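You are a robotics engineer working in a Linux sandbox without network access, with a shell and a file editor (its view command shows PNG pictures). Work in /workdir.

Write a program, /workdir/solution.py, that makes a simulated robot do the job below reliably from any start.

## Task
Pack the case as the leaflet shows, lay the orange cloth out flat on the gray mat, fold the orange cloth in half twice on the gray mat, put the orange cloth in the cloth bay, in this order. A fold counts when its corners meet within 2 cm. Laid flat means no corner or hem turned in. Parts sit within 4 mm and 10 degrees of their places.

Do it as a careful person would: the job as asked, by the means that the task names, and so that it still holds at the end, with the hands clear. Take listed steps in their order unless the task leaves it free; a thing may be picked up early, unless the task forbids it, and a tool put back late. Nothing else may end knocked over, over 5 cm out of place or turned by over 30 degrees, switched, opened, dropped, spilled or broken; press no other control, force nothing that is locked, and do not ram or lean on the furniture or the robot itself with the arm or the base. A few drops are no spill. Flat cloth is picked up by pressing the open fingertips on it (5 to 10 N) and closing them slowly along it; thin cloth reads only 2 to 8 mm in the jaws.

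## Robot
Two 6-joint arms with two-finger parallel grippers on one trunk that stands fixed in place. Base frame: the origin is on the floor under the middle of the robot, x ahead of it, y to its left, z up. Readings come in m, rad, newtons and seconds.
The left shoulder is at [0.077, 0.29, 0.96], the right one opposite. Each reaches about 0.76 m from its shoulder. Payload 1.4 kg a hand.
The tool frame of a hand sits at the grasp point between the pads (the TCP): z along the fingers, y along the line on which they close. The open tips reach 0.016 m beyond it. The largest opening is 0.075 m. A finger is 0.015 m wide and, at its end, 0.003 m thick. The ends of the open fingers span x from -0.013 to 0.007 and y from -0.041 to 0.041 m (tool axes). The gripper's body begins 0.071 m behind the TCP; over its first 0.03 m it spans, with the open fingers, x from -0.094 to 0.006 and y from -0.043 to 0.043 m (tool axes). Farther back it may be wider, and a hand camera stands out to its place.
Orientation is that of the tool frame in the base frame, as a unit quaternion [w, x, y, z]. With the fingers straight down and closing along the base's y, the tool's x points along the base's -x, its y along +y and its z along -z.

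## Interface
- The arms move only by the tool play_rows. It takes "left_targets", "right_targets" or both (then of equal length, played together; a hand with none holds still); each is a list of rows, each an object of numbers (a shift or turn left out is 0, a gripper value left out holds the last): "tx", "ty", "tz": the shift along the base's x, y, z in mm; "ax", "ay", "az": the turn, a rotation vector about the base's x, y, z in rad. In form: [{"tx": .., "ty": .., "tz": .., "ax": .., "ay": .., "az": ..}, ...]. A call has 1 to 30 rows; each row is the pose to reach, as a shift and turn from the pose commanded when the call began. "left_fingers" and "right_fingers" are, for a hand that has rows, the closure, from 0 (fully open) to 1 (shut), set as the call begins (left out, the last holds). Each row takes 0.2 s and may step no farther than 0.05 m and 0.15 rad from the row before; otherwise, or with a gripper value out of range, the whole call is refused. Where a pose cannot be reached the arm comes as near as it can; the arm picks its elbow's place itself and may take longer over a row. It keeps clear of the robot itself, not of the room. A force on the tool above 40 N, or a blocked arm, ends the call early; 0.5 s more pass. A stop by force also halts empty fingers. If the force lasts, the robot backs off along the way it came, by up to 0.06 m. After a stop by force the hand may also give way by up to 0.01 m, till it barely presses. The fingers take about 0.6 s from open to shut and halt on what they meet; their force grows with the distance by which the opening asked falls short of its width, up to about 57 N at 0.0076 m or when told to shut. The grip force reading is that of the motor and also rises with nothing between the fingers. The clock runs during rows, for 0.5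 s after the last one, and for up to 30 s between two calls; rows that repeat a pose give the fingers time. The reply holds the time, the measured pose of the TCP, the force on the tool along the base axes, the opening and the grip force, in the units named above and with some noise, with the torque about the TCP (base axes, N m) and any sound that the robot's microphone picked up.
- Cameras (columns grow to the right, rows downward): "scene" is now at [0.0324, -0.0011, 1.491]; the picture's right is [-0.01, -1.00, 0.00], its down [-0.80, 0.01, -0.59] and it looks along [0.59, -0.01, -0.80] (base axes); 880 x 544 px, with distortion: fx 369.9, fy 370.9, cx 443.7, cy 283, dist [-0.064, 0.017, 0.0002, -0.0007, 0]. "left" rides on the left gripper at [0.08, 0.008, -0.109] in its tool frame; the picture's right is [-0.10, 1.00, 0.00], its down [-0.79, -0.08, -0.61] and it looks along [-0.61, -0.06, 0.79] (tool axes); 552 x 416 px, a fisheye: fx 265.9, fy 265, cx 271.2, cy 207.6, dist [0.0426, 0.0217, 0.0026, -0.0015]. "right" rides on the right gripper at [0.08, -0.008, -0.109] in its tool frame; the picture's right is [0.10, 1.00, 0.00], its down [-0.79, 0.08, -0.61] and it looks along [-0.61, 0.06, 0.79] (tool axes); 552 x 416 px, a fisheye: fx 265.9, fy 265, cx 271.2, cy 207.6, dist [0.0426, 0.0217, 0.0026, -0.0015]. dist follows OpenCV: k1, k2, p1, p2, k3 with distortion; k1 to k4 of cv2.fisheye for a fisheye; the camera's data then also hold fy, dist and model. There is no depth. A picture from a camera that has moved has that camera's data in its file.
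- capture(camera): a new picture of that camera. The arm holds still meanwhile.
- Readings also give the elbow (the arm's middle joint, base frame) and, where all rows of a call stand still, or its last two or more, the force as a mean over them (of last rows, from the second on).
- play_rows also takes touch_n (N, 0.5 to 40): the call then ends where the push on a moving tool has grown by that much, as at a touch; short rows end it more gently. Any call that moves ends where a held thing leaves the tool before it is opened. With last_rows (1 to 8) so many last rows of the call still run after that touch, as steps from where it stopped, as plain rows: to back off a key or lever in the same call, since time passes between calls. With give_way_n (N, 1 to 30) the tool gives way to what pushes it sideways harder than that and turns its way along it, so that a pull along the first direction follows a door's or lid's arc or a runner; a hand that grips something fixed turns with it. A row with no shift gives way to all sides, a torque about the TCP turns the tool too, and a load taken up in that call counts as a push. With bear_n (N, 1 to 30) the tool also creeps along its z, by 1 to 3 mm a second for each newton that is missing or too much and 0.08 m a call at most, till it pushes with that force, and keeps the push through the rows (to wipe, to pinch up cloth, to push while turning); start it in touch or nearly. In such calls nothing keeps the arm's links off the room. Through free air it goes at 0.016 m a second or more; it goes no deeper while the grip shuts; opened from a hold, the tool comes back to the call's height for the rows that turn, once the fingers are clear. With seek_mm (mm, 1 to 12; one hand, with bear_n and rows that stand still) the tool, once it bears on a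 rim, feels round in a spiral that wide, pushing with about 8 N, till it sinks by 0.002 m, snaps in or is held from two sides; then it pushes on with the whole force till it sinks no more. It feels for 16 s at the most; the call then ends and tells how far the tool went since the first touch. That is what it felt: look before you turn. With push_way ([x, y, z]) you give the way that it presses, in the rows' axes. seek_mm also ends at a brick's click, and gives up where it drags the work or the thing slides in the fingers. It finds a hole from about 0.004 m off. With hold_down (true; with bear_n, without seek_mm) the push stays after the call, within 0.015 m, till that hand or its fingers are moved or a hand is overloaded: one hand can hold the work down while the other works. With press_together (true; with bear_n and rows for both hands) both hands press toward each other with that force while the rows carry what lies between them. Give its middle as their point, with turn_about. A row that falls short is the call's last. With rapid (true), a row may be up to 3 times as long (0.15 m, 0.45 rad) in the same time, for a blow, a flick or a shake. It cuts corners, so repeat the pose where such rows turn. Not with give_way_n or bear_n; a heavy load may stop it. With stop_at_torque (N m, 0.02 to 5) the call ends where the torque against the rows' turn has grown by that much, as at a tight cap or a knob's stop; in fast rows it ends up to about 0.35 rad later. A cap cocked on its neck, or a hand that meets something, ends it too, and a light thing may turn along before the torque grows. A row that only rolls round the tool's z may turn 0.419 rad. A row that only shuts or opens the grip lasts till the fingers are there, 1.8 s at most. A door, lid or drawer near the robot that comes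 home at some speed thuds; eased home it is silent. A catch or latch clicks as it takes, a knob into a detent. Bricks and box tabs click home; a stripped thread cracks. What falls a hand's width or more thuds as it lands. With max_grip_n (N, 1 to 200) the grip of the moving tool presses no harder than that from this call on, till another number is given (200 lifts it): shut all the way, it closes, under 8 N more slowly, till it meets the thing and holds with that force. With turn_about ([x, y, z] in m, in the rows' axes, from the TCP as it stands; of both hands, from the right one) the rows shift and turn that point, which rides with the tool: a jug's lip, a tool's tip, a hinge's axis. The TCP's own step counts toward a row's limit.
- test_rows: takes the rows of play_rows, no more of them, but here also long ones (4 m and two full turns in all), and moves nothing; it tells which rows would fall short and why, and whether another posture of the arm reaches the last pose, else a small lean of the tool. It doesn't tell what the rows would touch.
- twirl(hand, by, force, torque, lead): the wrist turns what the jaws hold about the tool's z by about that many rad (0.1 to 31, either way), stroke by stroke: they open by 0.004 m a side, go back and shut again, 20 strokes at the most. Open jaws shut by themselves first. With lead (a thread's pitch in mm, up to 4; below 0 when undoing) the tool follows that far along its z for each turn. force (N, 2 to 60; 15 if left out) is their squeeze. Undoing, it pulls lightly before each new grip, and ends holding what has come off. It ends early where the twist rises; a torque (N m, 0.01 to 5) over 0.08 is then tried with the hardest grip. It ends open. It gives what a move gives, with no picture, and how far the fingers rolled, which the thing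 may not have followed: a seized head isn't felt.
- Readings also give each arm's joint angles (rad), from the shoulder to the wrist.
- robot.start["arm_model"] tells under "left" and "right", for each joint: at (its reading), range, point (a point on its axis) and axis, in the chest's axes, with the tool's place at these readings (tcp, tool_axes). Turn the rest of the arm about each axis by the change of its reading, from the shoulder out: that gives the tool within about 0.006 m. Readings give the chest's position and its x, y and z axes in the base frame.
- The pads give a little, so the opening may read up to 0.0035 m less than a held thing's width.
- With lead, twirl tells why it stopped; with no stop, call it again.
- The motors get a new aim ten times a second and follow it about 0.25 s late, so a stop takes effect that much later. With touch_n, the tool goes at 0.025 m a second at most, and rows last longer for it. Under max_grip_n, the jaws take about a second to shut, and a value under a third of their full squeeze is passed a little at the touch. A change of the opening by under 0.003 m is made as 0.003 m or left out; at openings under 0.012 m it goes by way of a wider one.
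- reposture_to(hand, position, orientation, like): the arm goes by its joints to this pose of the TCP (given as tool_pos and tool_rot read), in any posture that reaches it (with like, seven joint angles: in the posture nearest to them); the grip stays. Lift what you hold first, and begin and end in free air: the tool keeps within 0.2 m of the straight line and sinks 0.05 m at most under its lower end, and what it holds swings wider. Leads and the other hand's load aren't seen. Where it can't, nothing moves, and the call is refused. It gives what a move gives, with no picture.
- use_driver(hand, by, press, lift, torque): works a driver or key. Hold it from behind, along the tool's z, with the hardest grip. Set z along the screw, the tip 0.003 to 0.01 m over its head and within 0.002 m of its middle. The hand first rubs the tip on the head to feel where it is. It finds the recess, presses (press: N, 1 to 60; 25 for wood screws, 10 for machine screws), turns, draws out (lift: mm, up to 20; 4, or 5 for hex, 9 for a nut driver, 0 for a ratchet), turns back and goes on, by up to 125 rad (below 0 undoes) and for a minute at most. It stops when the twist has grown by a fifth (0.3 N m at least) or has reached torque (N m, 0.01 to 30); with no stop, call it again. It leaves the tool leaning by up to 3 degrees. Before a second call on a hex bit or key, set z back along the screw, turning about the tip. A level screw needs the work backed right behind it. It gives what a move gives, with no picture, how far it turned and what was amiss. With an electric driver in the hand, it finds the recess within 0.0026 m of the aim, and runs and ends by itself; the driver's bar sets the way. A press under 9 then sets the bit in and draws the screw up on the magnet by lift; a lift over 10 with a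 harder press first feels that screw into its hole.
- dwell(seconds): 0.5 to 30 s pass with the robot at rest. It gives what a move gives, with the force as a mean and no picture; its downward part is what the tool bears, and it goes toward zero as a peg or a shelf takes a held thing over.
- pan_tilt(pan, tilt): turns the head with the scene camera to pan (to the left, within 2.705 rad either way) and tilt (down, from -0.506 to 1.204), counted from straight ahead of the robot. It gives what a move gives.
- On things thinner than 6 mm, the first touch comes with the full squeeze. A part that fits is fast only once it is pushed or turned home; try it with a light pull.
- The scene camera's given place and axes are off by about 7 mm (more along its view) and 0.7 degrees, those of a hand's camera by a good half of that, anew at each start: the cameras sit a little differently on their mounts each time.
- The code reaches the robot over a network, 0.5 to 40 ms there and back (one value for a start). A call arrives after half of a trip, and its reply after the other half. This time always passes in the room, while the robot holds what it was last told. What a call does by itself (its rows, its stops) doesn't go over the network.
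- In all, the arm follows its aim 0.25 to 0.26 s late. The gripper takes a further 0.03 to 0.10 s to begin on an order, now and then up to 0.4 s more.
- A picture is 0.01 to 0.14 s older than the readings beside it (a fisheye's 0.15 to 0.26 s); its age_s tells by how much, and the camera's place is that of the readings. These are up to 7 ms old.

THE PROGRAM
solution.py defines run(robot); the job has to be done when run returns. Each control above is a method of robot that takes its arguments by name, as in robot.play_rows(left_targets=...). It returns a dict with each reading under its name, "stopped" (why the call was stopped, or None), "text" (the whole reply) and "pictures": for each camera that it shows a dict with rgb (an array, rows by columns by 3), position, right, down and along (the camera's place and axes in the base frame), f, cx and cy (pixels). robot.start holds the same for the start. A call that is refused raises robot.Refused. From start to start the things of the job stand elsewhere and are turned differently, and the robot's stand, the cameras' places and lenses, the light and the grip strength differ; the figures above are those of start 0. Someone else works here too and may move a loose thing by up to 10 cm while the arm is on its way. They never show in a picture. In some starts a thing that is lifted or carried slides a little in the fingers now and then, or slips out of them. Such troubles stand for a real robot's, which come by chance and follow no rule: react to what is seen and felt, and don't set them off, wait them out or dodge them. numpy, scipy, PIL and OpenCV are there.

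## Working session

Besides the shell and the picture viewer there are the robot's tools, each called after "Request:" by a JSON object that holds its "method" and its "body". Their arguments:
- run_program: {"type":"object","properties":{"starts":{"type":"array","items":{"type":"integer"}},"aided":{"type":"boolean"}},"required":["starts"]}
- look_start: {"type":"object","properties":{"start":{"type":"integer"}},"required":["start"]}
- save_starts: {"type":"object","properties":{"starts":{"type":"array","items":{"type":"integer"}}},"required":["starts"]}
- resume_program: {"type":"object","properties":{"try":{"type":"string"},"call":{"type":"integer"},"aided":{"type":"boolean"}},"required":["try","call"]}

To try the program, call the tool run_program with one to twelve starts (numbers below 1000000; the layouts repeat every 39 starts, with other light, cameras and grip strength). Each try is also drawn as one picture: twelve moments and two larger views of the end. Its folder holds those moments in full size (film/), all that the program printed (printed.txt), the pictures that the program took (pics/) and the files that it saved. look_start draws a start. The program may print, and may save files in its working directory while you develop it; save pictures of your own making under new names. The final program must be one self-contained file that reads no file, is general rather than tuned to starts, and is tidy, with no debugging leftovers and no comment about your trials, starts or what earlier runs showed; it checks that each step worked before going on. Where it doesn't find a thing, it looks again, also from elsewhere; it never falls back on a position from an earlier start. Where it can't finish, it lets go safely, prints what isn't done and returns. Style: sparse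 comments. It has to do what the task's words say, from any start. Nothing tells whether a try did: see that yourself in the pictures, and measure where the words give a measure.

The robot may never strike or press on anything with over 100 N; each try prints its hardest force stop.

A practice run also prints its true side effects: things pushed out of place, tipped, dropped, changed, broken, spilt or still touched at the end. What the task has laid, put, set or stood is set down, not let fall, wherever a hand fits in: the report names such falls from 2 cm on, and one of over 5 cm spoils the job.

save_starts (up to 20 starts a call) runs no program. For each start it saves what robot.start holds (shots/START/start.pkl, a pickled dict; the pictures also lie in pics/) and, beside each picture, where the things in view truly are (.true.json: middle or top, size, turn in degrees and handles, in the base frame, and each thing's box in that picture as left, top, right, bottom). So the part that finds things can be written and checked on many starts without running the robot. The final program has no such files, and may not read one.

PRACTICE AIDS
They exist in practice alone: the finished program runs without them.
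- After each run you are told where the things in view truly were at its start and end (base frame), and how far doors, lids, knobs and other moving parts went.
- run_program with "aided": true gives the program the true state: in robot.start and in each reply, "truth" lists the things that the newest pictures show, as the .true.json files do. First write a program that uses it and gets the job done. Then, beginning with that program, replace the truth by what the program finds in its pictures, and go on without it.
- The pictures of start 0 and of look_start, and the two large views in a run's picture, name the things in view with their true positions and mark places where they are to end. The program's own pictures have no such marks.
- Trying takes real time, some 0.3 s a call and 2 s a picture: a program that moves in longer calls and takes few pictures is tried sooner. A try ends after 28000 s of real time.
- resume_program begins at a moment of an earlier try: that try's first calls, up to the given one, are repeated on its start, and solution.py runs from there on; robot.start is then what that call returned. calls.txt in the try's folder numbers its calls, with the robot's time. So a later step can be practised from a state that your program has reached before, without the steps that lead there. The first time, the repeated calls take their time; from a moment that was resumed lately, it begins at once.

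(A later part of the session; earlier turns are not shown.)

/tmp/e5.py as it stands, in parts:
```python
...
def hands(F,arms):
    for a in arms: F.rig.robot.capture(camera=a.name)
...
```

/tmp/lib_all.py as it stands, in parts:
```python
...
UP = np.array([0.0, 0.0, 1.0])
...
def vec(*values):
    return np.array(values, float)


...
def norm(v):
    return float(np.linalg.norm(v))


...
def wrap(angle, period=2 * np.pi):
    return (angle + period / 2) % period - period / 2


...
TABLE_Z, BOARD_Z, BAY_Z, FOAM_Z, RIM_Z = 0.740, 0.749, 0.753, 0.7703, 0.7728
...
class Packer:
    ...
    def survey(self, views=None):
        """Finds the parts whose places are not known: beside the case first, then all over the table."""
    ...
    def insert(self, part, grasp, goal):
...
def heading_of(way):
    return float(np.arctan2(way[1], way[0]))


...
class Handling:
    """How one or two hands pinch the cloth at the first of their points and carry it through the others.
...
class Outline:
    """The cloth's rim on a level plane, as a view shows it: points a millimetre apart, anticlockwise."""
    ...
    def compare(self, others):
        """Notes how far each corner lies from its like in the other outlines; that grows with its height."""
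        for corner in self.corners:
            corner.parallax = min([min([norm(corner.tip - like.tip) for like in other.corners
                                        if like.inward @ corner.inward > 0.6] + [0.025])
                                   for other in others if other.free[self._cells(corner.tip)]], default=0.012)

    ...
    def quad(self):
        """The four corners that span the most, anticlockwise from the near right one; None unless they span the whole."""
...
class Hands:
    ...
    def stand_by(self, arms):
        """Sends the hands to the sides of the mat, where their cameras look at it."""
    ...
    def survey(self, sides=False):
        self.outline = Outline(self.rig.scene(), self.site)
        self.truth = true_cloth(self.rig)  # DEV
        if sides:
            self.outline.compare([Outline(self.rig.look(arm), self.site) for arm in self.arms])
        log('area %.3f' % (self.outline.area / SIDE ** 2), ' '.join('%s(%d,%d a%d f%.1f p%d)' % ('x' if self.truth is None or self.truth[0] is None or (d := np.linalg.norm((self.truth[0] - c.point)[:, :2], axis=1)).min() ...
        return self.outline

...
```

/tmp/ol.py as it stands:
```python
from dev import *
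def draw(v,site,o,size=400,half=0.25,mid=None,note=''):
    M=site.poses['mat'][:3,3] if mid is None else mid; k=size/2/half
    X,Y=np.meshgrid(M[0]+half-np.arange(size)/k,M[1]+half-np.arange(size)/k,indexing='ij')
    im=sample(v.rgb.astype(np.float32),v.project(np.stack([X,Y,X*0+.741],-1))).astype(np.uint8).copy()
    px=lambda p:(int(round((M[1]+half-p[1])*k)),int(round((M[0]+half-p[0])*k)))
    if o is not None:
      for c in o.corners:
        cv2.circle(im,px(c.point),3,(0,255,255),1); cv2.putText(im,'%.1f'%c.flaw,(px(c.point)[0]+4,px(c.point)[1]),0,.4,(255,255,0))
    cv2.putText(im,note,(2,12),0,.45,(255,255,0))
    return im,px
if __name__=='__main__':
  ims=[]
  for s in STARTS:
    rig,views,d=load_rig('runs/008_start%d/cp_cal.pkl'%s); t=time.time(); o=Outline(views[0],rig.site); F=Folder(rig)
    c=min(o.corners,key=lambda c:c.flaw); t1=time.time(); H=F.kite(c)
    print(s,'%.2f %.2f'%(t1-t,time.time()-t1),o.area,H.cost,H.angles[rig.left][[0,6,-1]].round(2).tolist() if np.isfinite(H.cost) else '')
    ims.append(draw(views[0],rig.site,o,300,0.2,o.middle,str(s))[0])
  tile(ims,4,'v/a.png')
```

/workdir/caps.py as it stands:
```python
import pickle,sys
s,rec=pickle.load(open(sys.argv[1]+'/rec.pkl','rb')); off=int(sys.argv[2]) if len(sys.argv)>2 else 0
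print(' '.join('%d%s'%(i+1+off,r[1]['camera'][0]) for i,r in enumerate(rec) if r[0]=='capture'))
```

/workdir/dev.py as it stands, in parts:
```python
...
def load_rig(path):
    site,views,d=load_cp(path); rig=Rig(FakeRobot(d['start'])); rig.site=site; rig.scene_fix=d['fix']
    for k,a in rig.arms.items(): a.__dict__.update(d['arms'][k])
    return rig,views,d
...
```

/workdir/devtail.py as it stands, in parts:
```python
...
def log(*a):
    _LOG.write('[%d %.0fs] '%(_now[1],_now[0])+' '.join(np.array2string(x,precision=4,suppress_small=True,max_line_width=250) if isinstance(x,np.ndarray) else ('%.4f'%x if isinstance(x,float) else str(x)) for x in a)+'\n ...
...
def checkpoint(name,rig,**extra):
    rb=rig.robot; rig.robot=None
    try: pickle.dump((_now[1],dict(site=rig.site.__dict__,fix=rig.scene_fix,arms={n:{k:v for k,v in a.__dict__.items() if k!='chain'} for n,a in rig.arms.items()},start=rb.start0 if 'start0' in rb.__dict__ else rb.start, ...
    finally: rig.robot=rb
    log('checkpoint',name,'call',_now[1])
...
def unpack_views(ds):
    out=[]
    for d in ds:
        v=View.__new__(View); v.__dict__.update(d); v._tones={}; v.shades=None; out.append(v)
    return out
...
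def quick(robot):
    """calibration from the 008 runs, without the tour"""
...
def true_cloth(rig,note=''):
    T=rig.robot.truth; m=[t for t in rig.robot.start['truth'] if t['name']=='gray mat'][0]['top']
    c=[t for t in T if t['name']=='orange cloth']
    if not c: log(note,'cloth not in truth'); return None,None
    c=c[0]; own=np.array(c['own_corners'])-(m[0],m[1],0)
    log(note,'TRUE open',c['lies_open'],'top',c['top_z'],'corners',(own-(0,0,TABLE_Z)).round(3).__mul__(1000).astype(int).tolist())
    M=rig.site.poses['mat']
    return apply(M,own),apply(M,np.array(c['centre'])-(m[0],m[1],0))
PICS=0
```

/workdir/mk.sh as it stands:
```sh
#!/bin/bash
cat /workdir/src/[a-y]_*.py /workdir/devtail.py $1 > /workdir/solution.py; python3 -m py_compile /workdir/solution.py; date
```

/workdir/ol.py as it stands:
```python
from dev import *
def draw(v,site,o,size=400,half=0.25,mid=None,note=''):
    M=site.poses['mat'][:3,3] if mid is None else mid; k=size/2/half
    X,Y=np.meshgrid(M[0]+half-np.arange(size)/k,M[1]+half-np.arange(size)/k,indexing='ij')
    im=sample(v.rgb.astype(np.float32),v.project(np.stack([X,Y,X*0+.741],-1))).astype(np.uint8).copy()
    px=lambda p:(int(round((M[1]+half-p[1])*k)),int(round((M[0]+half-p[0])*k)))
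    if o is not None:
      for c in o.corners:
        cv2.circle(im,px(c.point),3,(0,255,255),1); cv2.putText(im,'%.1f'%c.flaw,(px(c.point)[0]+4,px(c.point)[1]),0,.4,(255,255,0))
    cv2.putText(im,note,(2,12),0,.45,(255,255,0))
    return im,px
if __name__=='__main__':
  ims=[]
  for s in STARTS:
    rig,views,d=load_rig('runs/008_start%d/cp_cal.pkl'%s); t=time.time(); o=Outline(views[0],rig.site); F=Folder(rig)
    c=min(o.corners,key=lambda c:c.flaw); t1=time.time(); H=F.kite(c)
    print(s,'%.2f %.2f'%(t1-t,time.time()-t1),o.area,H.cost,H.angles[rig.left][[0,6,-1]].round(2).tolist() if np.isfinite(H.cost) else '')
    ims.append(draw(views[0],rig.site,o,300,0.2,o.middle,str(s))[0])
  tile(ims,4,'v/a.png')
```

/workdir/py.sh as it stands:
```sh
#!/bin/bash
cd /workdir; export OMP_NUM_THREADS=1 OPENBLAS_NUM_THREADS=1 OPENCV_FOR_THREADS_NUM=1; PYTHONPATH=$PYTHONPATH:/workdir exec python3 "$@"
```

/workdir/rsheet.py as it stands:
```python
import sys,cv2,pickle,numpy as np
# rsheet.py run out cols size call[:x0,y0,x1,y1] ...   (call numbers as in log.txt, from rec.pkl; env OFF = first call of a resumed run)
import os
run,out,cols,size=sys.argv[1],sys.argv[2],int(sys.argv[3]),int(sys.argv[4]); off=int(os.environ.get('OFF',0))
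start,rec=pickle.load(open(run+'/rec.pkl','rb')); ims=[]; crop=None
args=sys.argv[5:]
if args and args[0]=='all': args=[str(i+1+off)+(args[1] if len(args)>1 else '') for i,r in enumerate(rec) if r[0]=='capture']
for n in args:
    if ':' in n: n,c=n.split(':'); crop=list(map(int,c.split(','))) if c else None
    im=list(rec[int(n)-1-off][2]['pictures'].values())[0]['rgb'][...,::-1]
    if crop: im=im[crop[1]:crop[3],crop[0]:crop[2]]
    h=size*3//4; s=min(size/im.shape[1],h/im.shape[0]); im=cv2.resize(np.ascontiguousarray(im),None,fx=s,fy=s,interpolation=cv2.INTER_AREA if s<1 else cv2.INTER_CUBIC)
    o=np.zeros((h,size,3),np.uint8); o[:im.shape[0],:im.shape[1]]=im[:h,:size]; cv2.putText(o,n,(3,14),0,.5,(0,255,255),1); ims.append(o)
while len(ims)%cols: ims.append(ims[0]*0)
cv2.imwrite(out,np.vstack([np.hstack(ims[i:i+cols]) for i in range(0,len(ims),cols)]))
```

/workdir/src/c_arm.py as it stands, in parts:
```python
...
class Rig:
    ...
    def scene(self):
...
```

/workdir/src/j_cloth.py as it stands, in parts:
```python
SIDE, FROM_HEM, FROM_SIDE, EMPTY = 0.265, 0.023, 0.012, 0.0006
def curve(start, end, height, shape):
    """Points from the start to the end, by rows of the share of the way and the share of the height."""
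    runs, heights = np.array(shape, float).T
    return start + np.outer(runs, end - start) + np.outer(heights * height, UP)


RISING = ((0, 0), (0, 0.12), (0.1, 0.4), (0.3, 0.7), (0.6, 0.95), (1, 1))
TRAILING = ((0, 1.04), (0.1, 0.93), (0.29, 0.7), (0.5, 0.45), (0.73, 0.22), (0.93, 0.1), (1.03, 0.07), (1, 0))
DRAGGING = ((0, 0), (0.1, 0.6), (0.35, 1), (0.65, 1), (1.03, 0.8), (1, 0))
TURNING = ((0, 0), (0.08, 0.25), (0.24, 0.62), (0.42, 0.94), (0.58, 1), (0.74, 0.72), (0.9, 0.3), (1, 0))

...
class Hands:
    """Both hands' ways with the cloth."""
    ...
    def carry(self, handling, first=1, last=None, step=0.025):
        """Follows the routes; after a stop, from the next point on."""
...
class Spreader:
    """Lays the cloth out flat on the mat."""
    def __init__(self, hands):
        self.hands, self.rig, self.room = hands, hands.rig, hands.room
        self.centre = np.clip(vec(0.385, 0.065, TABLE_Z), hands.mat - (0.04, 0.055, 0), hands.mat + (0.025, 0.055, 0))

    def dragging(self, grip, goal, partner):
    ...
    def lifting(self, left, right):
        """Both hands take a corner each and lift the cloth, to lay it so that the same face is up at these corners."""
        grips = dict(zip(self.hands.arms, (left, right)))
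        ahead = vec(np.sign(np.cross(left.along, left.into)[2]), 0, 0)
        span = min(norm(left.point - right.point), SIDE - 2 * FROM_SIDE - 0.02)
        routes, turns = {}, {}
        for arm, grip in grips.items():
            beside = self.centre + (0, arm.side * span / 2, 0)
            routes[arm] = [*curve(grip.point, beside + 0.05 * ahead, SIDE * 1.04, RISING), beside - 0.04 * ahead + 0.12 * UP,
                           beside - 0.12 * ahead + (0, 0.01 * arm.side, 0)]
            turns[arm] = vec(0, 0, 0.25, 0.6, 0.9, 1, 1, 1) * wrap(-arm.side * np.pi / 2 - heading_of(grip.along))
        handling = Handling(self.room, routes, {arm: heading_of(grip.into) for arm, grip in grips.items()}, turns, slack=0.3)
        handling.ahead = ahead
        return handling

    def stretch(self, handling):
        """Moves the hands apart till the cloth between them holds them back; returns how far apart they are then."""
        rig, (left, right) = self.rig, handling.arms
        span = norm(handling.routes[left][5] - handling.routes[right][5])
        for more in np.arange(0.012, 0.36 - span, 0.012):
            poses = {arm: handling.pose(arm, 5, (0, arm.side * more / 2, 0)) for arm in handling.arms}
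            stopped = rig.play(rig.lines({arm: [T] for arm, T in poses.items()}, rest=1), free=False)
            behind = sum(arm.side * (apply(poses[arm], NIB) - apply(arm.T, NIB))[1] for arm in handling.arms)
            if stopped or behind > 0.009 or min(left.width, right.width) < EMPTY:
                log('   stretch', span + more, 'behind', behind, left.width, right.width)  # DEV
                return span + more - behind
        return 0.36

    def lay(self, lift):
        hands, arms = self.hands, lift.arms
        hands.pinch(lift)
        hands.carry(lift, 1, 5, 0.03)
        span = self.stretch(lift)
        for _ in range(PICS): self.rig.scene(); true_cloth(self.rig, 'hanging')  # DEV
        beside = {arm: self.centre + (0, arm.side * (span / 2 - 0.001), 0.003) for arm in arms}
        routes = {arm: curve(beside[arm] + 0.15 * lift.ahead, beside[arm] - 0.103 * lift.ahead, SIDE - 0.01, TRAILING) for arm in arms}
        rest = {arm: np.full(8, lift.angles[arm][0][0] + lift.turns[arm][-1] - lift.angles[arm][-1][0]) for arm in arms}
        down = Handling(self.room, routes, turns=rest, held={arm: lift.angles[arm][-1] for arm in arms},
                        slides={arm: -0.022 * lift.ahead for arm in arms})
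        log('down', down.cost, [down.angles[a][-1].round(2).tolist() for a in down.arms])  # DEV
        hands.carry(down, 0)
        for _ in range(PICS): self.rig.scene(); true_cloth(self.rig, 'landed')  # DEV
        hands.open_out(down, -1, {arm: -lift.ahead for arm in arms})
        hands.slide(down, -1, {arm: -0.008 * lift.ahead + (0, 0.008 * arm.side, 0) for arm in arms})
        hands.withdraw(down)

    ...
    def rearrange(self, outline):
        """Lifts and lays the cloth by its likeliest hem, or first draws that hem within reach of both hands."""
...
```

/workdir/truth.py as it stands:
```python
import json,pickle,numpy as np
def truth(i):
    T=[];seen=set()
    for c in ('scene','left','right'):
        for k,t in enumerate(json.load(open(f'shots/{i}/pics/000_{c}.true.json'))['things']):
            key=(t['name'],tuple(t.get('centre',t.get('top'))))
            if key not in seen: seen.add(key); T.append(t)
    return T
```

```bash
cd /workdir && python3 caps.py runs/030_start19 | head -40; ./py.sh osheet.py v/a.png 7 220 030_start19 030_start33 2>&1 | tail -3; cat shots/0/pics/*scene*.true.json 2>/dev/null | python3 -c "
import sys,json
d=json.load(sys.stdin)
d=d if isinstance(d,list) else d.get('things',d)
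for t in d:
    if 'cloth' in t['name'] or 'mat' in t['name']: print(t)
"
```

```text
5s 6l 7r 10l 13l 16l 19l 22l 25s 26l 27r 30l 31r 34l 35r 38l 39r 48s 50s 52l 53r 56l 57r 61s 62l 63r 66l 67r 70l 71r 74l 75r 81s 83s 85l 86r 89l 90r 94s 95l 96r 99l 100r 103l 104r 108s 109l 110r 113l 114r 117l 118r 122s 123l 124r 127l 128r 131l 132r 136s 137l 138r
{'name': 'orange cloth', 'centre': [0.459, 0.244, 0.753], 'corners': [[0.539, 0.15, 0.746], [0.507, 0.333, 0.758], [0.447, 0.353, 0.746], [0.407, 0.147, 0.769]], 'top_z': 0.791, 'own_corners': [[0.447, 0.353, 0.746], [0.47, 0.293, 0.741], [0.539, 0.15, 0.746], [0.383, 0.254, 0.741]], 'lies_open': 0.29, 'box': [287, 296, 380, 359]}
{'name': 'gray mat', 'top': [0.445, 0.14, 0.74], 'size': [0.4, 0.36], 'yaw': -90.0}
{'name': 'cloth bay', 'top': [0.508, -0.182, 0.753], 'size': [0.196, 0.176], 'yaw': -90.0}
```

View /workdir/v/a.png

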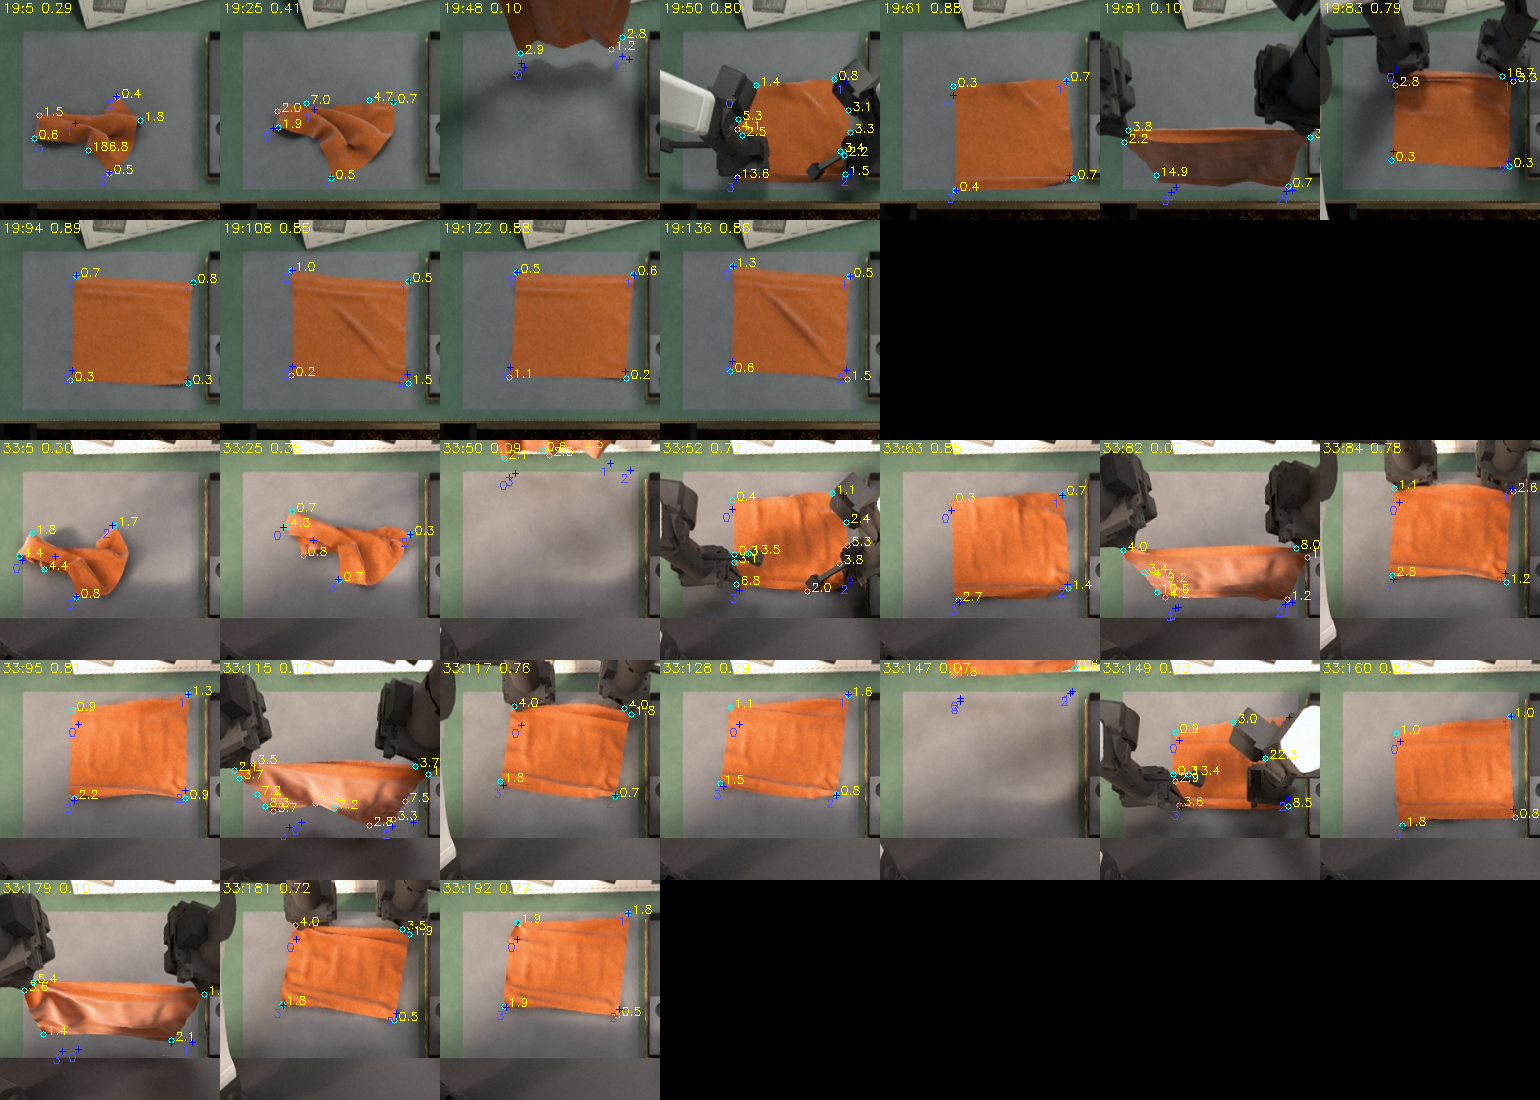

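```bash
cd /workdir && grep -hE "hanging|landed" runs/030_start{19,33,0,4}/log.txt | sed 's/  */ /g; s/, /,/g' | cut -c1-150 | head -30; python3 caps.py runs/030_start0 | cut -c1-200; python3 caps.py runs/030_start4 | cut -c1-200; python3 rsheet.py runs/030_start19 v/a.png 2 700 48:250,100,650,400 50:250,150,650,450
```

```text
[48 66s] hanging TRUE open 0.1000 top 1.0310 corners [[97,60,42],[123,-164,57],[117,-179,264],[106,66,261]]
[50 73s] landed TRUE open 0.8000 top 0.7610 corners [[34,80,1],[67,-173,1],[-144,-182,0],[-157,76,1]]
[81 107s] hanging TRUE open 0.1000 top 1.0290 corners [[-176,76,257],[-181,-187,267],[-184,-172,58],[-186,89,68]]
[83 113s] landed TRUE open 0.7900 top 0.7530 corners [[92,78,1],[73,-188,1],[-115,-178,1],[-93,85,1]]
[50 73s] hanging TRUE open 0.0900 top 1.0290 corners [[166,93,57],[198,-136,59],[182,-181,265],[175,80,257]]
[52 80s] landed TRUE open 0.7700 top 0.7610 corners [[92,86,1],[125,-165,3],[-70,-181,1],[-91,71,1]]
[82 119s] hanging TRUE open 0.0700 top 1.0300 corners [[-129,72,247],[-118,-187,267],[-123,-171,56],[-132,80,71]]
[84 125s] landed TRUE open 0.7800 top 0.7590 corners [[109,71,1],[141,-186,1],[-51,-170,1],[-65,83,11]]
[115 158s] hanging TRUE open 0.1200 top 1.0310 corners [[-119,65,230],[-117,-188,268],[-127,-141,71],[-129,94,101]]
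[117 165s] landed TRUE open 0.7600 top 0.7600 corners [[102,67,1],[138,-188,0],[-57,-148,1],[-34,106,15]]
[147 200s] hanging TRUE open 0.0700 top 1.0260 corners [[163,68,72],[179,-187,68],[175,-181,248],[156,69,271]]
[149 207s] landed TRUE open 0.7300 top 0.7600 corners [[67,71,1],[121,-179,1],[-64,-178,2],[-84,65,20]]
[179 241s] hanging TRUE open 0.1000 top 1.0310 corners [[-135,72,253],[-118,-187,264],[-120,-139,66],[-139,109,113]]
[181 247s] landed TRUE open 0.7200 top 0.7630 corners [[115,77,1],[140,-189,1],[-52,-149,3],[-34,107,15]]
[50 68s] hanging TRUE open 0.1100 top 1.0340 corners [[98,53,38],[135,-155,77],[101,-180,265],[102,76,258]]
[52 74s] landed TRUE open 0.7900 top 0.7640 corners [[37,76,2],[57,-146,10],[-144,-184,2],[-157,78,1]]
[83 116s] hanging TRUE open 0.1000 top 1.0360 corners [[-188,67,253],[-181,-184,266],[-196,-157,65],[-204,94,93]]
[85 122s] landed TRUE open 0.7800 top 0.7650 corners [[37,63,1],[76,-182,1],[-140,-166,5],[-115,97,1]]
[115 159s] hanging TRUE open 0.0700 top 1.0320 corners [[94,70,57],[116,-189,67],[113,-181,263],[103,75,264]]
[117 166s] landed TRUE open 0.7800 top 0.7600 corners [[-9,72,1],[65,-174,1],[-149,-185,8],[-156,76,1]]
[147 206s] hanging TRUE open 0.0700 top 1.0290 corners [[102,60,51],[124,-197,68],[110,-178,258],[107,76,267]]
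[149 212s] landed TRUE open 0.8400 top 0.7580 corners [[47,58,1],[61,-199,1],[-149,-185,1],[-156,76,1]]
[26 40s] hanging TRUE open 0.1500 top 1.0490 corners [[139,109,256],[149,49,121],[189,-132,196],[163,-52,219]]
[28 46s] landed TRUE open 0.5000 top 0.7750 corners [[-114,108,0],[52,57,1],[-36,-179,1],[-25,-58,6]]
[58 79s] hanging TRUE open 0.0600 top 1.0310 corners [[-141,119,57],[-144,125,266],[-146,-136,266],[-142,-115,57]]
[60 85s] landed TRUE open 0.8200 top 0.7600 corners [[-104,120,1],[116,125,1],[111,-141,1],[-115,-119,1]]
[117 154s] hanging TRUE open 0.0900 top 1.0340 corners [[145,107,266],[151,129,62],[164,-135,54],[149,-124,262]]
[119 160s] landed TRUE open 0.8300 top 0.7630 corners [[-113,110,0],[109,131,1],[113,-136,1],[-114,-132,1]]
5s 6l 7r 10l 13l 16l 19l 22l 25s 26l 27r 30l 31r 34l 35r 38l 39r 50s 52s 54l 55r 58l 59r 63s 64l 65r 68l 69r 72l 73r 76l 77r 83s 85s 87l 88r 91l 92r 96s 97l 98r 101l 102r 105l 106r 109l 110r 115s 117s
5s 6l 7r 10l 11r 14l 15r 18l 19r 26s 28s 30l 31r 34l 35r 39s 40l 41r 44l 45r 48l 49r 52l 53r 58s 60s 62l 63r 66l 67r 71s 72l 73r 76l 77r 80l 81r 85s 86l 87r 90l 91r 94l 95r 99s 100l 101r 104l 105r 108
```

View /workdir/v/a.png

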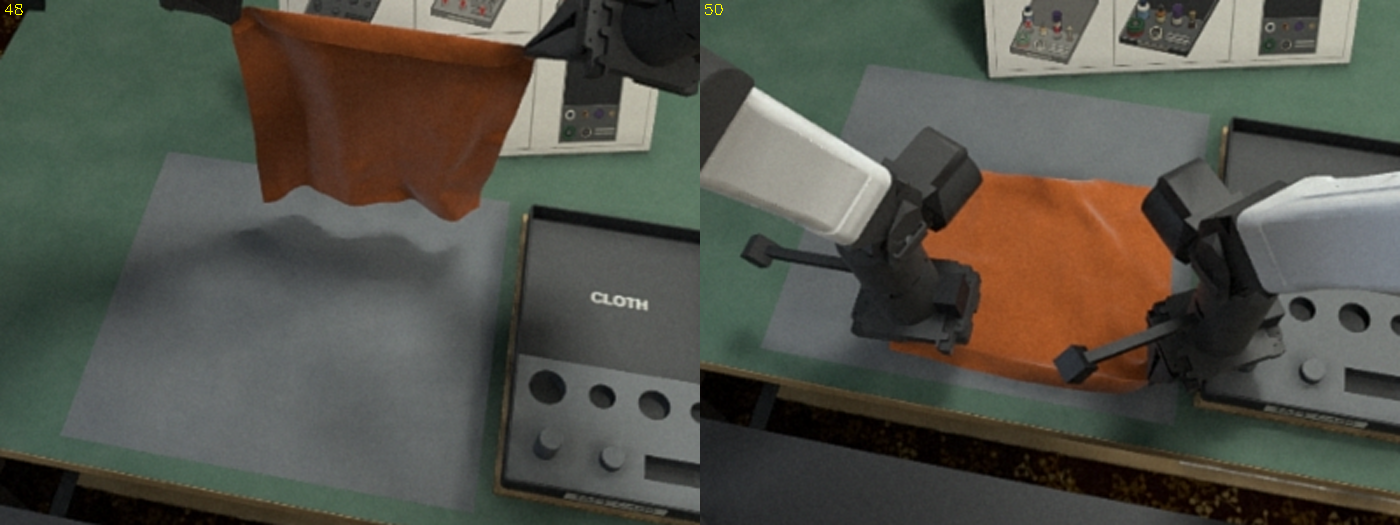

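```bash
mkdir -p /workdir/v && cat > /workdir/v/chain.py <<'EOF'
import numpy as np
N=18; L=0.235; h=L/N
def sim(rows,curl,tau,damp,c=0.016,mu=0.6,drag=2.0,dt=0.0005,T=None,rec=None):
    """rows (B,K,2) incl. start; curl: rest angle spread over last 2 hinges (+ = toward -x)"""
    B,K,_=rows.shape; T=T or (K-1)*0.2+0.6
    rest=np.zeros((B,N-1)); rest[:,-2]=-curl*0.6; rest[:,-3]=-curl*0.4
    P=rows[:,:1]+np.stack([np.zeros(N+1),-np.arange(N+1)*h],1); V=np.zeros_like(P)
    a=rows[:,0].copy(); b=a.copy(); kb=9.8*c**3/h**2  # torque per node mass
    w=np.ones(N+1); w[0]=0
    touch=np.full(B,np.nan); tx=np.zeros(B); xmax=np.zeros(B)
    for s in range(-int(0.5/dt),int(T/dt)):
        t=max(s*dt,0); k=min(int(t/0.2),K-2); f=min(t/0.2-k,1); aim=rows[:,k]*(1-f)+rows[:,k+1]*f
        a+=(aim-a)*dt/tau[:,None]; b+=(a-b)*dt/tau[:,None]
        e=np.diff(P,axis=1); ang=np.arctan2(e[...,0],-e[...,1]); d=(np.diff(ang,axis=1)+np.pi)%(2*np.pi)-np.pi
        n=np.stack([np.cos(ang),np.sin(ang)],-1)
        om=np.sum(np.diff(V,axis=1)*n,-1)/h
        tq=-kb*(d-rest+0.004*np.diff(om,axis=1)); rest=np.clip(rest,d-0.8,d+0.8) if s>0 else rest
        m=np.zeros((B,N)); m[:,1:]+=tq; m[:,:-1]-=tq
        F=np.zeros_like(P); F[:,1:]+=n*m[...,None]/h; F[:,:-1]-=n*m[...,None]/h
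        nn=np.concatenate([n[:,:1],n],1); vn=np.sum(V*nn,-1,keepdims=True)
        V+=dt*(F+(0,-9.8)-(damp[:,None,None] if s>0 else 25)*V-drag*vn*np.abs(vn)*nn)
        Q=P+V*dt; Q[:,0]=b
        for it in range(2):
          for o in (0,1):
            i=np.arange(o,N,2); e=Q[:,i+1]-Q[:,i]; l=np.linalg.norm(e,axis=-1,keepdims=True); cr=e*(1-h/l)/(w[i]+w[i+1])[:,None]
            Q[:,i]+=cr*w[i][:,None]; Q[:,i+1]-=cr*w[i+1][:,None]
        pen=np.maximum(-Q[...,1],0); Q[...,1]+=pen; dx=Q[...,0]-P[...,0]; Q[...,0]-=np.clip(dx,-mu*pen,mu*pen)
        new=np.isnan(touch)&(pen[:,1:].max(1)>0)&(s>0); touch[new]=np.degrees(np.arctan2(Q[new,-3,0]-Q[new,-7,0],Q[new,-7,1]-Q[new,-3,1])); tx[new]=Q[new,-1,0]
        xmax=np.maximum(xmax,(Q[...,0]-0.36*Q[...,1]).max(1))
        V=(Q-P)/dt; P=Q
        if rec is not None and s>=0 and s%int(0.05/dt)==0: rec.append(P.copy())
    return P,touch,tx,xmax
def evaluate(paths,curls=(0,0.3,0.6,0.9,1.2,1.5),models=((0.06,0.5),(0.12,0.5),(0.09,3.0))):
    K=max(len(p) for p in paths.values()); R=[];C=[];Ta=[];D=[]
    for p in paths.values():
        p=np.array(list(p)+[p[-1]]*(K-len(p)),float)
        for tau,damp in models:
            for c in curls: R.append(p);C.append(c);Ta.append(tau);D.append(damp)
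    P,touch,tx,xmax=sim(np.array(R),np.array(C),np.array(Ta),np.array(D))
    sh=(len(paths),len(models),len(curls))
    tuck=((P[...,0].max(1)-P[:,-1,0])*1000).reshape(sh); ext=((P[:,-1,0]-P[:,0,0])*1000).reshape(sh)
    for i,n in enumerate(paths):
        print('%-14s'%n,' | '.join(''.join('x' if t>3 else '.' for t in tuck[i,m])+' e%3d a%3d td%.2f xm%.2f'%(ext[i,m,0],touch.reshape(sh)[i,m,0],tx.reshape(sh)[i,m,0],xmax.reshape(sh)[i,m,0]) for m in range(len(models))))
def resample(p,step):
    out=[p[0]]
    for a,b in zip(p,p[1:]):
        n=int(np.ceil(np.hypot(b[0]-a[0],b[1]-a[1])/step))
        out+=[tuple(np.array(a)+(np.array(b)-a)*(k+1)/n) for k in range(n)]
    return out
EOF
cd /workdir/v && cat > /tmp/c1.py <<'EOF'
import sys; sys.path.insert(0,'/workdir/v')
from chain import *
import time; t=time.time()
TR=((0,1.04),(0.1,0.93),(0.29,0.7),(0.5,0.45),(0.73,0.22),(0.93,0.1),(1.03,0.07),(1,0))
evaluate({
'old':resample([(0.535-0.253*r,0.27*z+0.003) for r,z in TR],0.025),
'shallow':resample([(0.54,0.245),(0.49,0.23),(0.42,0.205),(0.37,0.16),(0.31,0.08),(0.27,0.01)],0.025),
'shallow fast':[(0.54,0.25),(0.493,0.24),(0.447,0.225),(0.403,0.205),(0.368,0.172),(0.338,0.133),(0.31,0.093),(0.285,0.05),(0.27,0.01)],
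'jerk a':[(0.53,0.26),(0.385,0.26),(0.30,0.14),(0.27,0.02)],
'jerk b':[(0.53,0.25),(0.385,0.24),(0.28,0.14),(0.27,0.02)],
'jerk c':[(0.53,0.27),(0.385,0.27),(0.26,0.19),(0.26,0.05),(0.26,0.02)],
'swing a':[(0.38,0.27),(0.50,0.27),(0.50,0.26),(0.39,0.17),(0.29,0.06),(0.27,0.02)],
'swing b':[(0.34,0.27),(0.48,0.27),(0.47,0.22),(0.36,0.12),(0.27,0.02)],
'swing c':[(0.30,0.27),(0.40,0.27),(0.50,0.27),(0.39,0.17),(0.29,0.06),(0.27,0.02)],
'swing d':[(0.34,0.27),(0.48,0.27),(0.37,0.17),(0.28,0.05),(0.27,0.02)],
'dbl a':[(0.46,0.27),(0.39,0.27),(0.32,0.27),(0.39,0.27),(0.46,0.24),(0.37,0.13),(0.27,0.02)],
'dbl b':[(0.44,0.27),(0.32,0.27),(0.32,0.27),(0.44,0.27),(0.42,0.17),(0.32,0.07),(0.27,0.02)],
})
print(time.time()-t)
EOF
python3 /tmp/c1.py
```

```text
old            ..xxxx e205 a -1 td0.49 xm0.52 | .xxxxx e203 a -1 td0.49 xm0.52 | ..xxxx e203 a  0 td0.50 xm0.52
shallow        ...... e213 a  0 td0.51 xm0.54 | ...... e215 a  0 td0.51 xm0.54 | ...... e216 a  2 td0.52 xm0.54
shallow fast   ...... e186 a 11 td0.50 xm0.54 | ...... e197 a  6 td0.50 xm0.54 | ...... e203 a 10 td0.51 xm0.54
jerk a         ...... e153 a 47 td0.46 xm0.52 | ...... e157 a 28 td0.47 xm0.52 | ...... e178 a 35 td0.48 xm0.52
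jerk b         ...... e135 a 47 td0.46 xm0.52 | ...... e150 a 30 td0.49 xm0.52 | ...... e168 a 36 td0.48 xm0.52
jerk c         ...... e 88 a 33 td0.40 xm0.52 | ...... e105 a 22 td0.42 xm0.52 | ...... e135 a 32 td0.42 xm0.52
swing a        ...... e196 a 49 td0.56 xm0.58 | ...... e206 a 37 td0.55 xm0.55 | ...... e225 a 27 td0.54 xm0.55
swing b        xxx..x e197 a -4 td0.47 xm0.54 | xxxxxx e178 a  2 td0.47 xm0.51 | xxxxxx e152 a-12 td0.44 xm0.50
swing c        ...... e206 a 77 td0.53 xm0.57 | ...... e212 a 44 td0.54 xm0.54 | xxxxxx e174 a -7 td0.45 xm0.50
swing d        xxxxxx e185 a-23 td0.42 xm0.49 | xxxxxx e139 a-11 td0.40 xm0.46 | xxxxxx e128 a-24 td0.39 xm0.45
dbl a          xxxxxx e147 a-21 td0.39 xm0.50 | xxxxxx e126 a-16 td0.38 xm0.47 | xxxxxx e100 a-23 td0.37 xm0.46
dbl b          xxxxxx e115 a-40 td0.35 xm0.46 | xxxxxx e100 a-24 td0.35 xm0.46 | xxxxxx e 73 a-32 td0.34 xm0.44
22.69142508506775
```

```bash
cd /workdir/v && sed -i 's/N=18; L=0.235/N=18; L=0.227/' chain.py && cat > /tmp/c1.py <<'EOF'
import sys; sys.path.insert(0,'/workdir/v')
from chain import *
import time; t=time.time()
P={}
for name,p in {'A':[(0.53,0.232),(0.42,0.195),(0.36,0.15),(0.30,0.085),(0.255,0.03),(0.225,0.005)],
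 'B':[(0.53,0.232),(0.41,0.20),(0.34,0.15),(0.28,0.08),(0.245,0.03),(0.225,0.005)],
 'C':[(0.53,0.228),(0.44,0.19),(0.37,0.14),(0.31,0.08),(0.26,0.03),(0.225,0.005)]}.items():
  for st in (0.025,0.048):
    for dz in (-0.005,0.015):
        P['%s %.3f %+.3f'%(name,st,dz)]=resample([(x,z+dz*min(z/0.2,1)) for x,z in p],st)
evaluate(P,curls=(0,0.6,0.9,1.2,1.5,1.8,2.1),models=((0.09,0.5),(0.09,3.0)))
print(time.time()-t)
EOF
python3 /tmp/c1.py
```

```text
A 0.025 -0.005 ....... e226 a  0 td0.53 xm0.53 | ....... e226 a  0 td0.53 xm0.53
A 0.025 +0.015 ....xxx e226 a -1 td0.46 xm0.52 | ....... e226 a  1 td0.48 xm0.52
A 0.048 -0.005 ....... e226 a  0 td0.53 xm0.53 | ....... e226 a  0 td0.53 xm0.54
A 0.048 +0.015 ......x e226 a  3 td0.49 xm0.53 | ....... e226 a  6 td0.49 xm0.53
B 0.025 -0.005 ....... e226 a  0 td0.53 xm0.53 | ....... e226 a  0 td0.53 xm0.53
B 0.025 +0.015 ...xxxx e225 a -2 td0.45 xm0.52 | ....... e226 a  1 td0.46 xm0.52
B 0.048 -0.005 ....... e226 a  0 td0.53 xm0.53 | ....... e226 a  0 td0.53 xm0.53
B 0.048 +0.015 .....xx e225 a  1 td0.46 xm0.52 | ....... e226 a  5 td0.47 xm0.52
C 0.025 -0.005 ....... e226 a  0 td0.53 xm0.54 | ....... e226 a  0 td0.53 xm0.54
C 0.025 +0.015 ......x e226 a  1 td0.50 xm0.53 | ....... e226 a  4 td0.51 xm0.53
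C 0.048 -0.005 ....... e225 a  0 td0.53 xm0.54 | ....... e226 a  0 td0.53 xm0.54
C 0.048 +0.015 ....... e226 a  6 td0.51 xm0.53 | ....... e226 a  7 td0.51 xm0.53
16.357072830200195
```

```bash
cd /workdir && python3 - <<'EOF'
import re
s=open('src/j_cloth.py').read()
s=s.replace('''TRAILING = ((0, 1.04), (0.1, 0.93), (0.29, 0.7), (0.5, 0.45), (0.73, 0.22), (0.93, 0.1), (1.03, 0.07), (1, 0))
DRAGGING = ((0, 0), (0.1, 0.6), (0.35, 1), (0.65, 1), (1.03, 0.8), (1, 0))
''','''TRAILING = ((0, 1), (0, 0.91), (0.16, 0.82), (0.32, 0.71), (0.53, 0.52), (0.72, 0.3), (0.885, 0.11), (1, 0.025), (1, 0))
''')
s=s.replace('''        self.centre = np.clip(vec(0.385, 0.065, TABLE_Z), hands.mat - (0.04, 0.055, 0), hands.mat + (0.025, 0.055, 0))
''','''        x, y = hands.mat[0], np.clip(0.065, hands.mat[1] - 0.055, hands.mat[1] + 0.055)
        near = max(0.235, x - 0.15)
        self.courses = {1: (vec(min(x + 0.19, near + 0.31), y, TABLE_Z), vec(near, y, TABLE_Z)),
                        -1: (vec(max(0.2, x - 0.21), y, TABLE_Z), vec(min(x + 0.14, 0.52), y, TABLE_Z))}
''')
old=s[s.index('        ahead = vec(np.sign(np.cross(left.along'):s.index('    def stretch(self')]
new='''        ahead = vec(np.sign(np.cross(left.along, left.into)[2]), 0, 0)
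        span = min(norm(left.point - right.point), SIDE - 2 * FROM_SIDE - 0.02)
        start, end = self.courses[ahead[0]]
        routes, turns = {}, {}
        for arm, grip in grips.items():
            beside = vec(0, arm.side * span / 2, 0)
            routes[arm] = [*curve(grip.point, 0.7 * start + 0.3 * end + beside, SIDE * 1.04, RISING),
                           0.4 * start + 0.6 * end + beside + 0.12 * UP, end + beside + (0, 0.01 * arm.side, 0) - 0.015 * ahead]
            turns[arm] = vec(0, 0, 0.25, 0.6, 0.9, 1, 1, 1) * wrap(-arm.side * np.pi / 2 - heading_of(grip.along))
        handling = Handling(self.room, routes, {arm: heading_of(grip.into) for arm, grip in grips.items()}, turns, slack=0.3)
        handling.ahead = ahead
        return handling

'''
s=s.replace(old,new)
old=s[s.index('        beside = {arm: self.centre + (0, arm.side * (span / 2 - 0.001)'):s.index("        for _ in range(PICS): self.rig.scene(); true_cloth(self.rig, 'landed')")]
new='''        (start, end), routes, rest = self.courses[lift.ahead[0]], {}, {}
        for arm in arms:
            beside = vec(0, arm.side * (span / 2 - 0.001), 0.002)
            routes[arm] = [lift.routes[arm][5] * (1, 0, 1) + (0, start[1] + beside[1], 0),
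                           *curve(start + beside, end + beside, SIDE - 0.002, TRAILING)]
            rest[arm] = np.full(len(routes[arm]), lift.angles[arm][0, 0] + lift.turns[arm][5] - lift.angles[arm][5, 0])
        down = Handling(self.room, routes, turns=rest, held={arm: lift.angles[arm][5] for arm in arms},
                        slides={arm: -0.022 * lift.ahead for arm in arms})
        log('down', down.cost, [down.angles[a][[1, -1]].round(2).tolist() for a in down.arms] if np.isfinite(down.cost) else '')  # DEV
        hands.carry(down, 1, 1)
        if HOOK: HOOK(self, down)  # DEV
        hands.carry(down, 2, step=0.04)
'''
s=s.replace(old,new)
open('src/j_cloth.py','w').write(s)
EOF
grep -q '^HOOK' devtail.py || echo "HOOK=None" >> devtail.py
cat > /tmp/t1.py <<'EOF'
from dev import *
import dev
os.environ['L']='1'
for s in (19,33,0):
    rig,views,d=load_rig('runs/030_start%d/cp_s0.pkl'%s); H=Hands(rig,[]); S=Spreader(H); V=pickle.load(open('runs/030_start%d/views.pkl'%s,'rb')); vs=unpack_views([V[25],V[26],V[27]]); o=Outline(vs[0],rig.site); o.compare([Outline(v,rig.site) for v in vs[1:]]); t=time.time()
    print(s,H.mat)
    H.pinch=H.carry=H.open_out=H.slide=H.withdraw=lambda *a,**k:None; S.stretch=lambda h:0.24
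    S.drag=(lambda h:print([h.angles[a][[0,-3,-1]].round(2).tolist() for a in h.arms])); S.rearrange(o); print(s,time.time()-t)
EOF
cat dev.py | head -30; L=1 ./py.sh /tmp/t1.py
```

```text
import sys,glob,pickle,time,os
src=''.join(open(f).read() for f in sorted(glob.glob('/workdir/src/[a-y]_*.py')))
open('/tmp/lib_all.py','w').write(src)
exec(compile(src,'/tmp/lib_all.py','exec'))
np.set_printoptions(precision=4,suppress=True,linewidth=200)
from truth import truth
def unpack_views(ds):
    out=[]
    for d in ds:
        v=View.__new__(View); v.__dict__.update(d); v._tones={}; v.shades=None; out.append(v)
    return out
def load_cp(path):
    n,d=pickle.load(open(path,'rb'))
    site=Site.__new__(Site); site.__dict__.update(d['site'])
    return site,unpack_views(d['extra'].get('views',[])),d
def tile(ims,cols,out):
    h=max(i.shape[0] for i in ims); w=max(i.shape[1] for i in ims)
    ims=[cv2.copyMakeBorder(i,0,h-i.shape[0],0,w-i.shape[1],0) for i in ims]
    while len(ims)%cols: ims.append(ims[0]*0)
    cv2.imwrite(out,np.vstack([np.hstack(ims[i:i+cols]) for i in range(0,len(ims),cols)])[...,::-1])
TRUE_NAMES={'head cleaner bottle':'cleaner bottle'}
def true_parts(s,site,T=None):
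    T=T or truth(s%39); C=site.poses['case']; off=-vec(*[t for t in truth(s%39) if t['name']=='tape care case'][0]['centre'][:2],0)
    out={}
    for t in T:
        n=TRUE_NAMES.get(t['name'],t['name'])
        if n=='leader roll': n='red leader roll' if 'red leader roll' not in out else 'green leader roll'
        if n in SHAPES and n not in out: out[n]=(apply(C,t['centre']+off),np.radians(t['yaw'])+rotvec(C[:3,:3])[2],t['tilt'])
    return out
STARTS=(0,1,4,7,8,11,14,19,25,32,33,35)
19 [0.4438 0.1358 0.74  ]
pairs [(1.2, 5, 0), (3.6, 4, 5), (3.9, 0, 4)]
  lift 2.9900459215172077
  lift 57.88924229529876
DO lay 2.1307467528603614
down 3.2598089413819875 [[[-1.57, 0.3, -0.5], [-1.57, 0.15, 0.0]], [[-1.45, -0.3, -0.5], [-1.27, 0.0, 0.25]]]Traceback (most recent call last):
  File "/tmp/t1.py", line 8, in <module>
    S.drag=(lambda h:print([h.angles[a][[0,-3,-1]].round(2).tolist() for a in h.arms])); S.rearrange(o); print(s,time.time()-t)
                                                                                         ~~~~~~~~~~~^^^
  File "/tmp/lib_all.py", line 2310, in rearrange
    best[1](best[2])
    ~~~~~~~^^^^^^^^^
  File "/tmp/lib_all.py", line 2261, in lay
    if HOOK: HOOK(self, down)  # DEV
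       ^^^^
NameError: name 'HOOK' is not defined
```

```bash
cd /workdir && echo "HOOK=None" >> dev.py && L=1 ./py.sh /tmp/t1.py; cat > /tmp/x.py <<'EOF'
PICS=1
def experiment(robot):
    global HOOK
    rig=quick(robot); H=Hands(rig,[]); S=Spreader(H); H.stand_by(H.arms); lays=[]
    def HOOK(S,down):
        lays.append(1); checkpoint('hang%d'%len(lays),rig,down={k:({a.name:x for a,x in v.items()} if isinstance(v,dict) else v) for k,v in down.__dict__.items() if k!='arms'})
    for n in range(4):
      try:
        o=H.survey(True); q=o.quad()
        if lays and o.area>0.7*SIDE**2: checkpoint('laid',rig); return
        S.rearrange(o)
      except Setback as e: log('SETBACK',e); H.stand_by(H.arms)
    H.survey(True)
EOF
./mk.sh /tmp/x.py
```

```text
19 [0.4438 0.1358 0.74  ]
pairs [(1.2, 5, 0), (3.6, 4, 5), (3.9, 0, 4)]
  lift 2.9900459215172077
  lift 57.88924229529876
DO lay 2.1307467528603614
down 3.2598089413819875 [[[-1.57, 0.3, -0.5], [-1.57, 0.15, 0.0]], [[-1.45, -0.3, -0.5], [-1.27, 0.0, 0.25]]]
19 3.839195966720581
33 [0.3556 0.1343 0.74  ]
pairs [(1.5, 4, 0), (3.6, 3, 0), (3.8, 3, 4)]
  lift 3.43281547455564
  lift inf
DO lay 2.5692400399738355
down 3.2004141493769076 [[[1.57, -0.3, 0.25], [1.42, -0.15, -0.25]], [[1.32, 0.72, 0.25], [1.32, 0.0, -0.25]]]
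33 6.576004266738892
0 [0.4489 0.1387 0.74  ]
pairs [(2.5, 5, 0), (4.6, 2, 5), (5.0, 0, 2)]
  lift 1.1988788100130754
  lift inf
DO lay 2.815826792366959
down 0.5729395029915741 [[[1.57, -0.15, 0.5], [1.57, -0.15, 0.0]], [[1.56, 0.72, 0.5], [1.57, 0.15, 0.0]]]
0 3.2714333534240723
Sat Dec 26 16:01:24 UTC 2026
```

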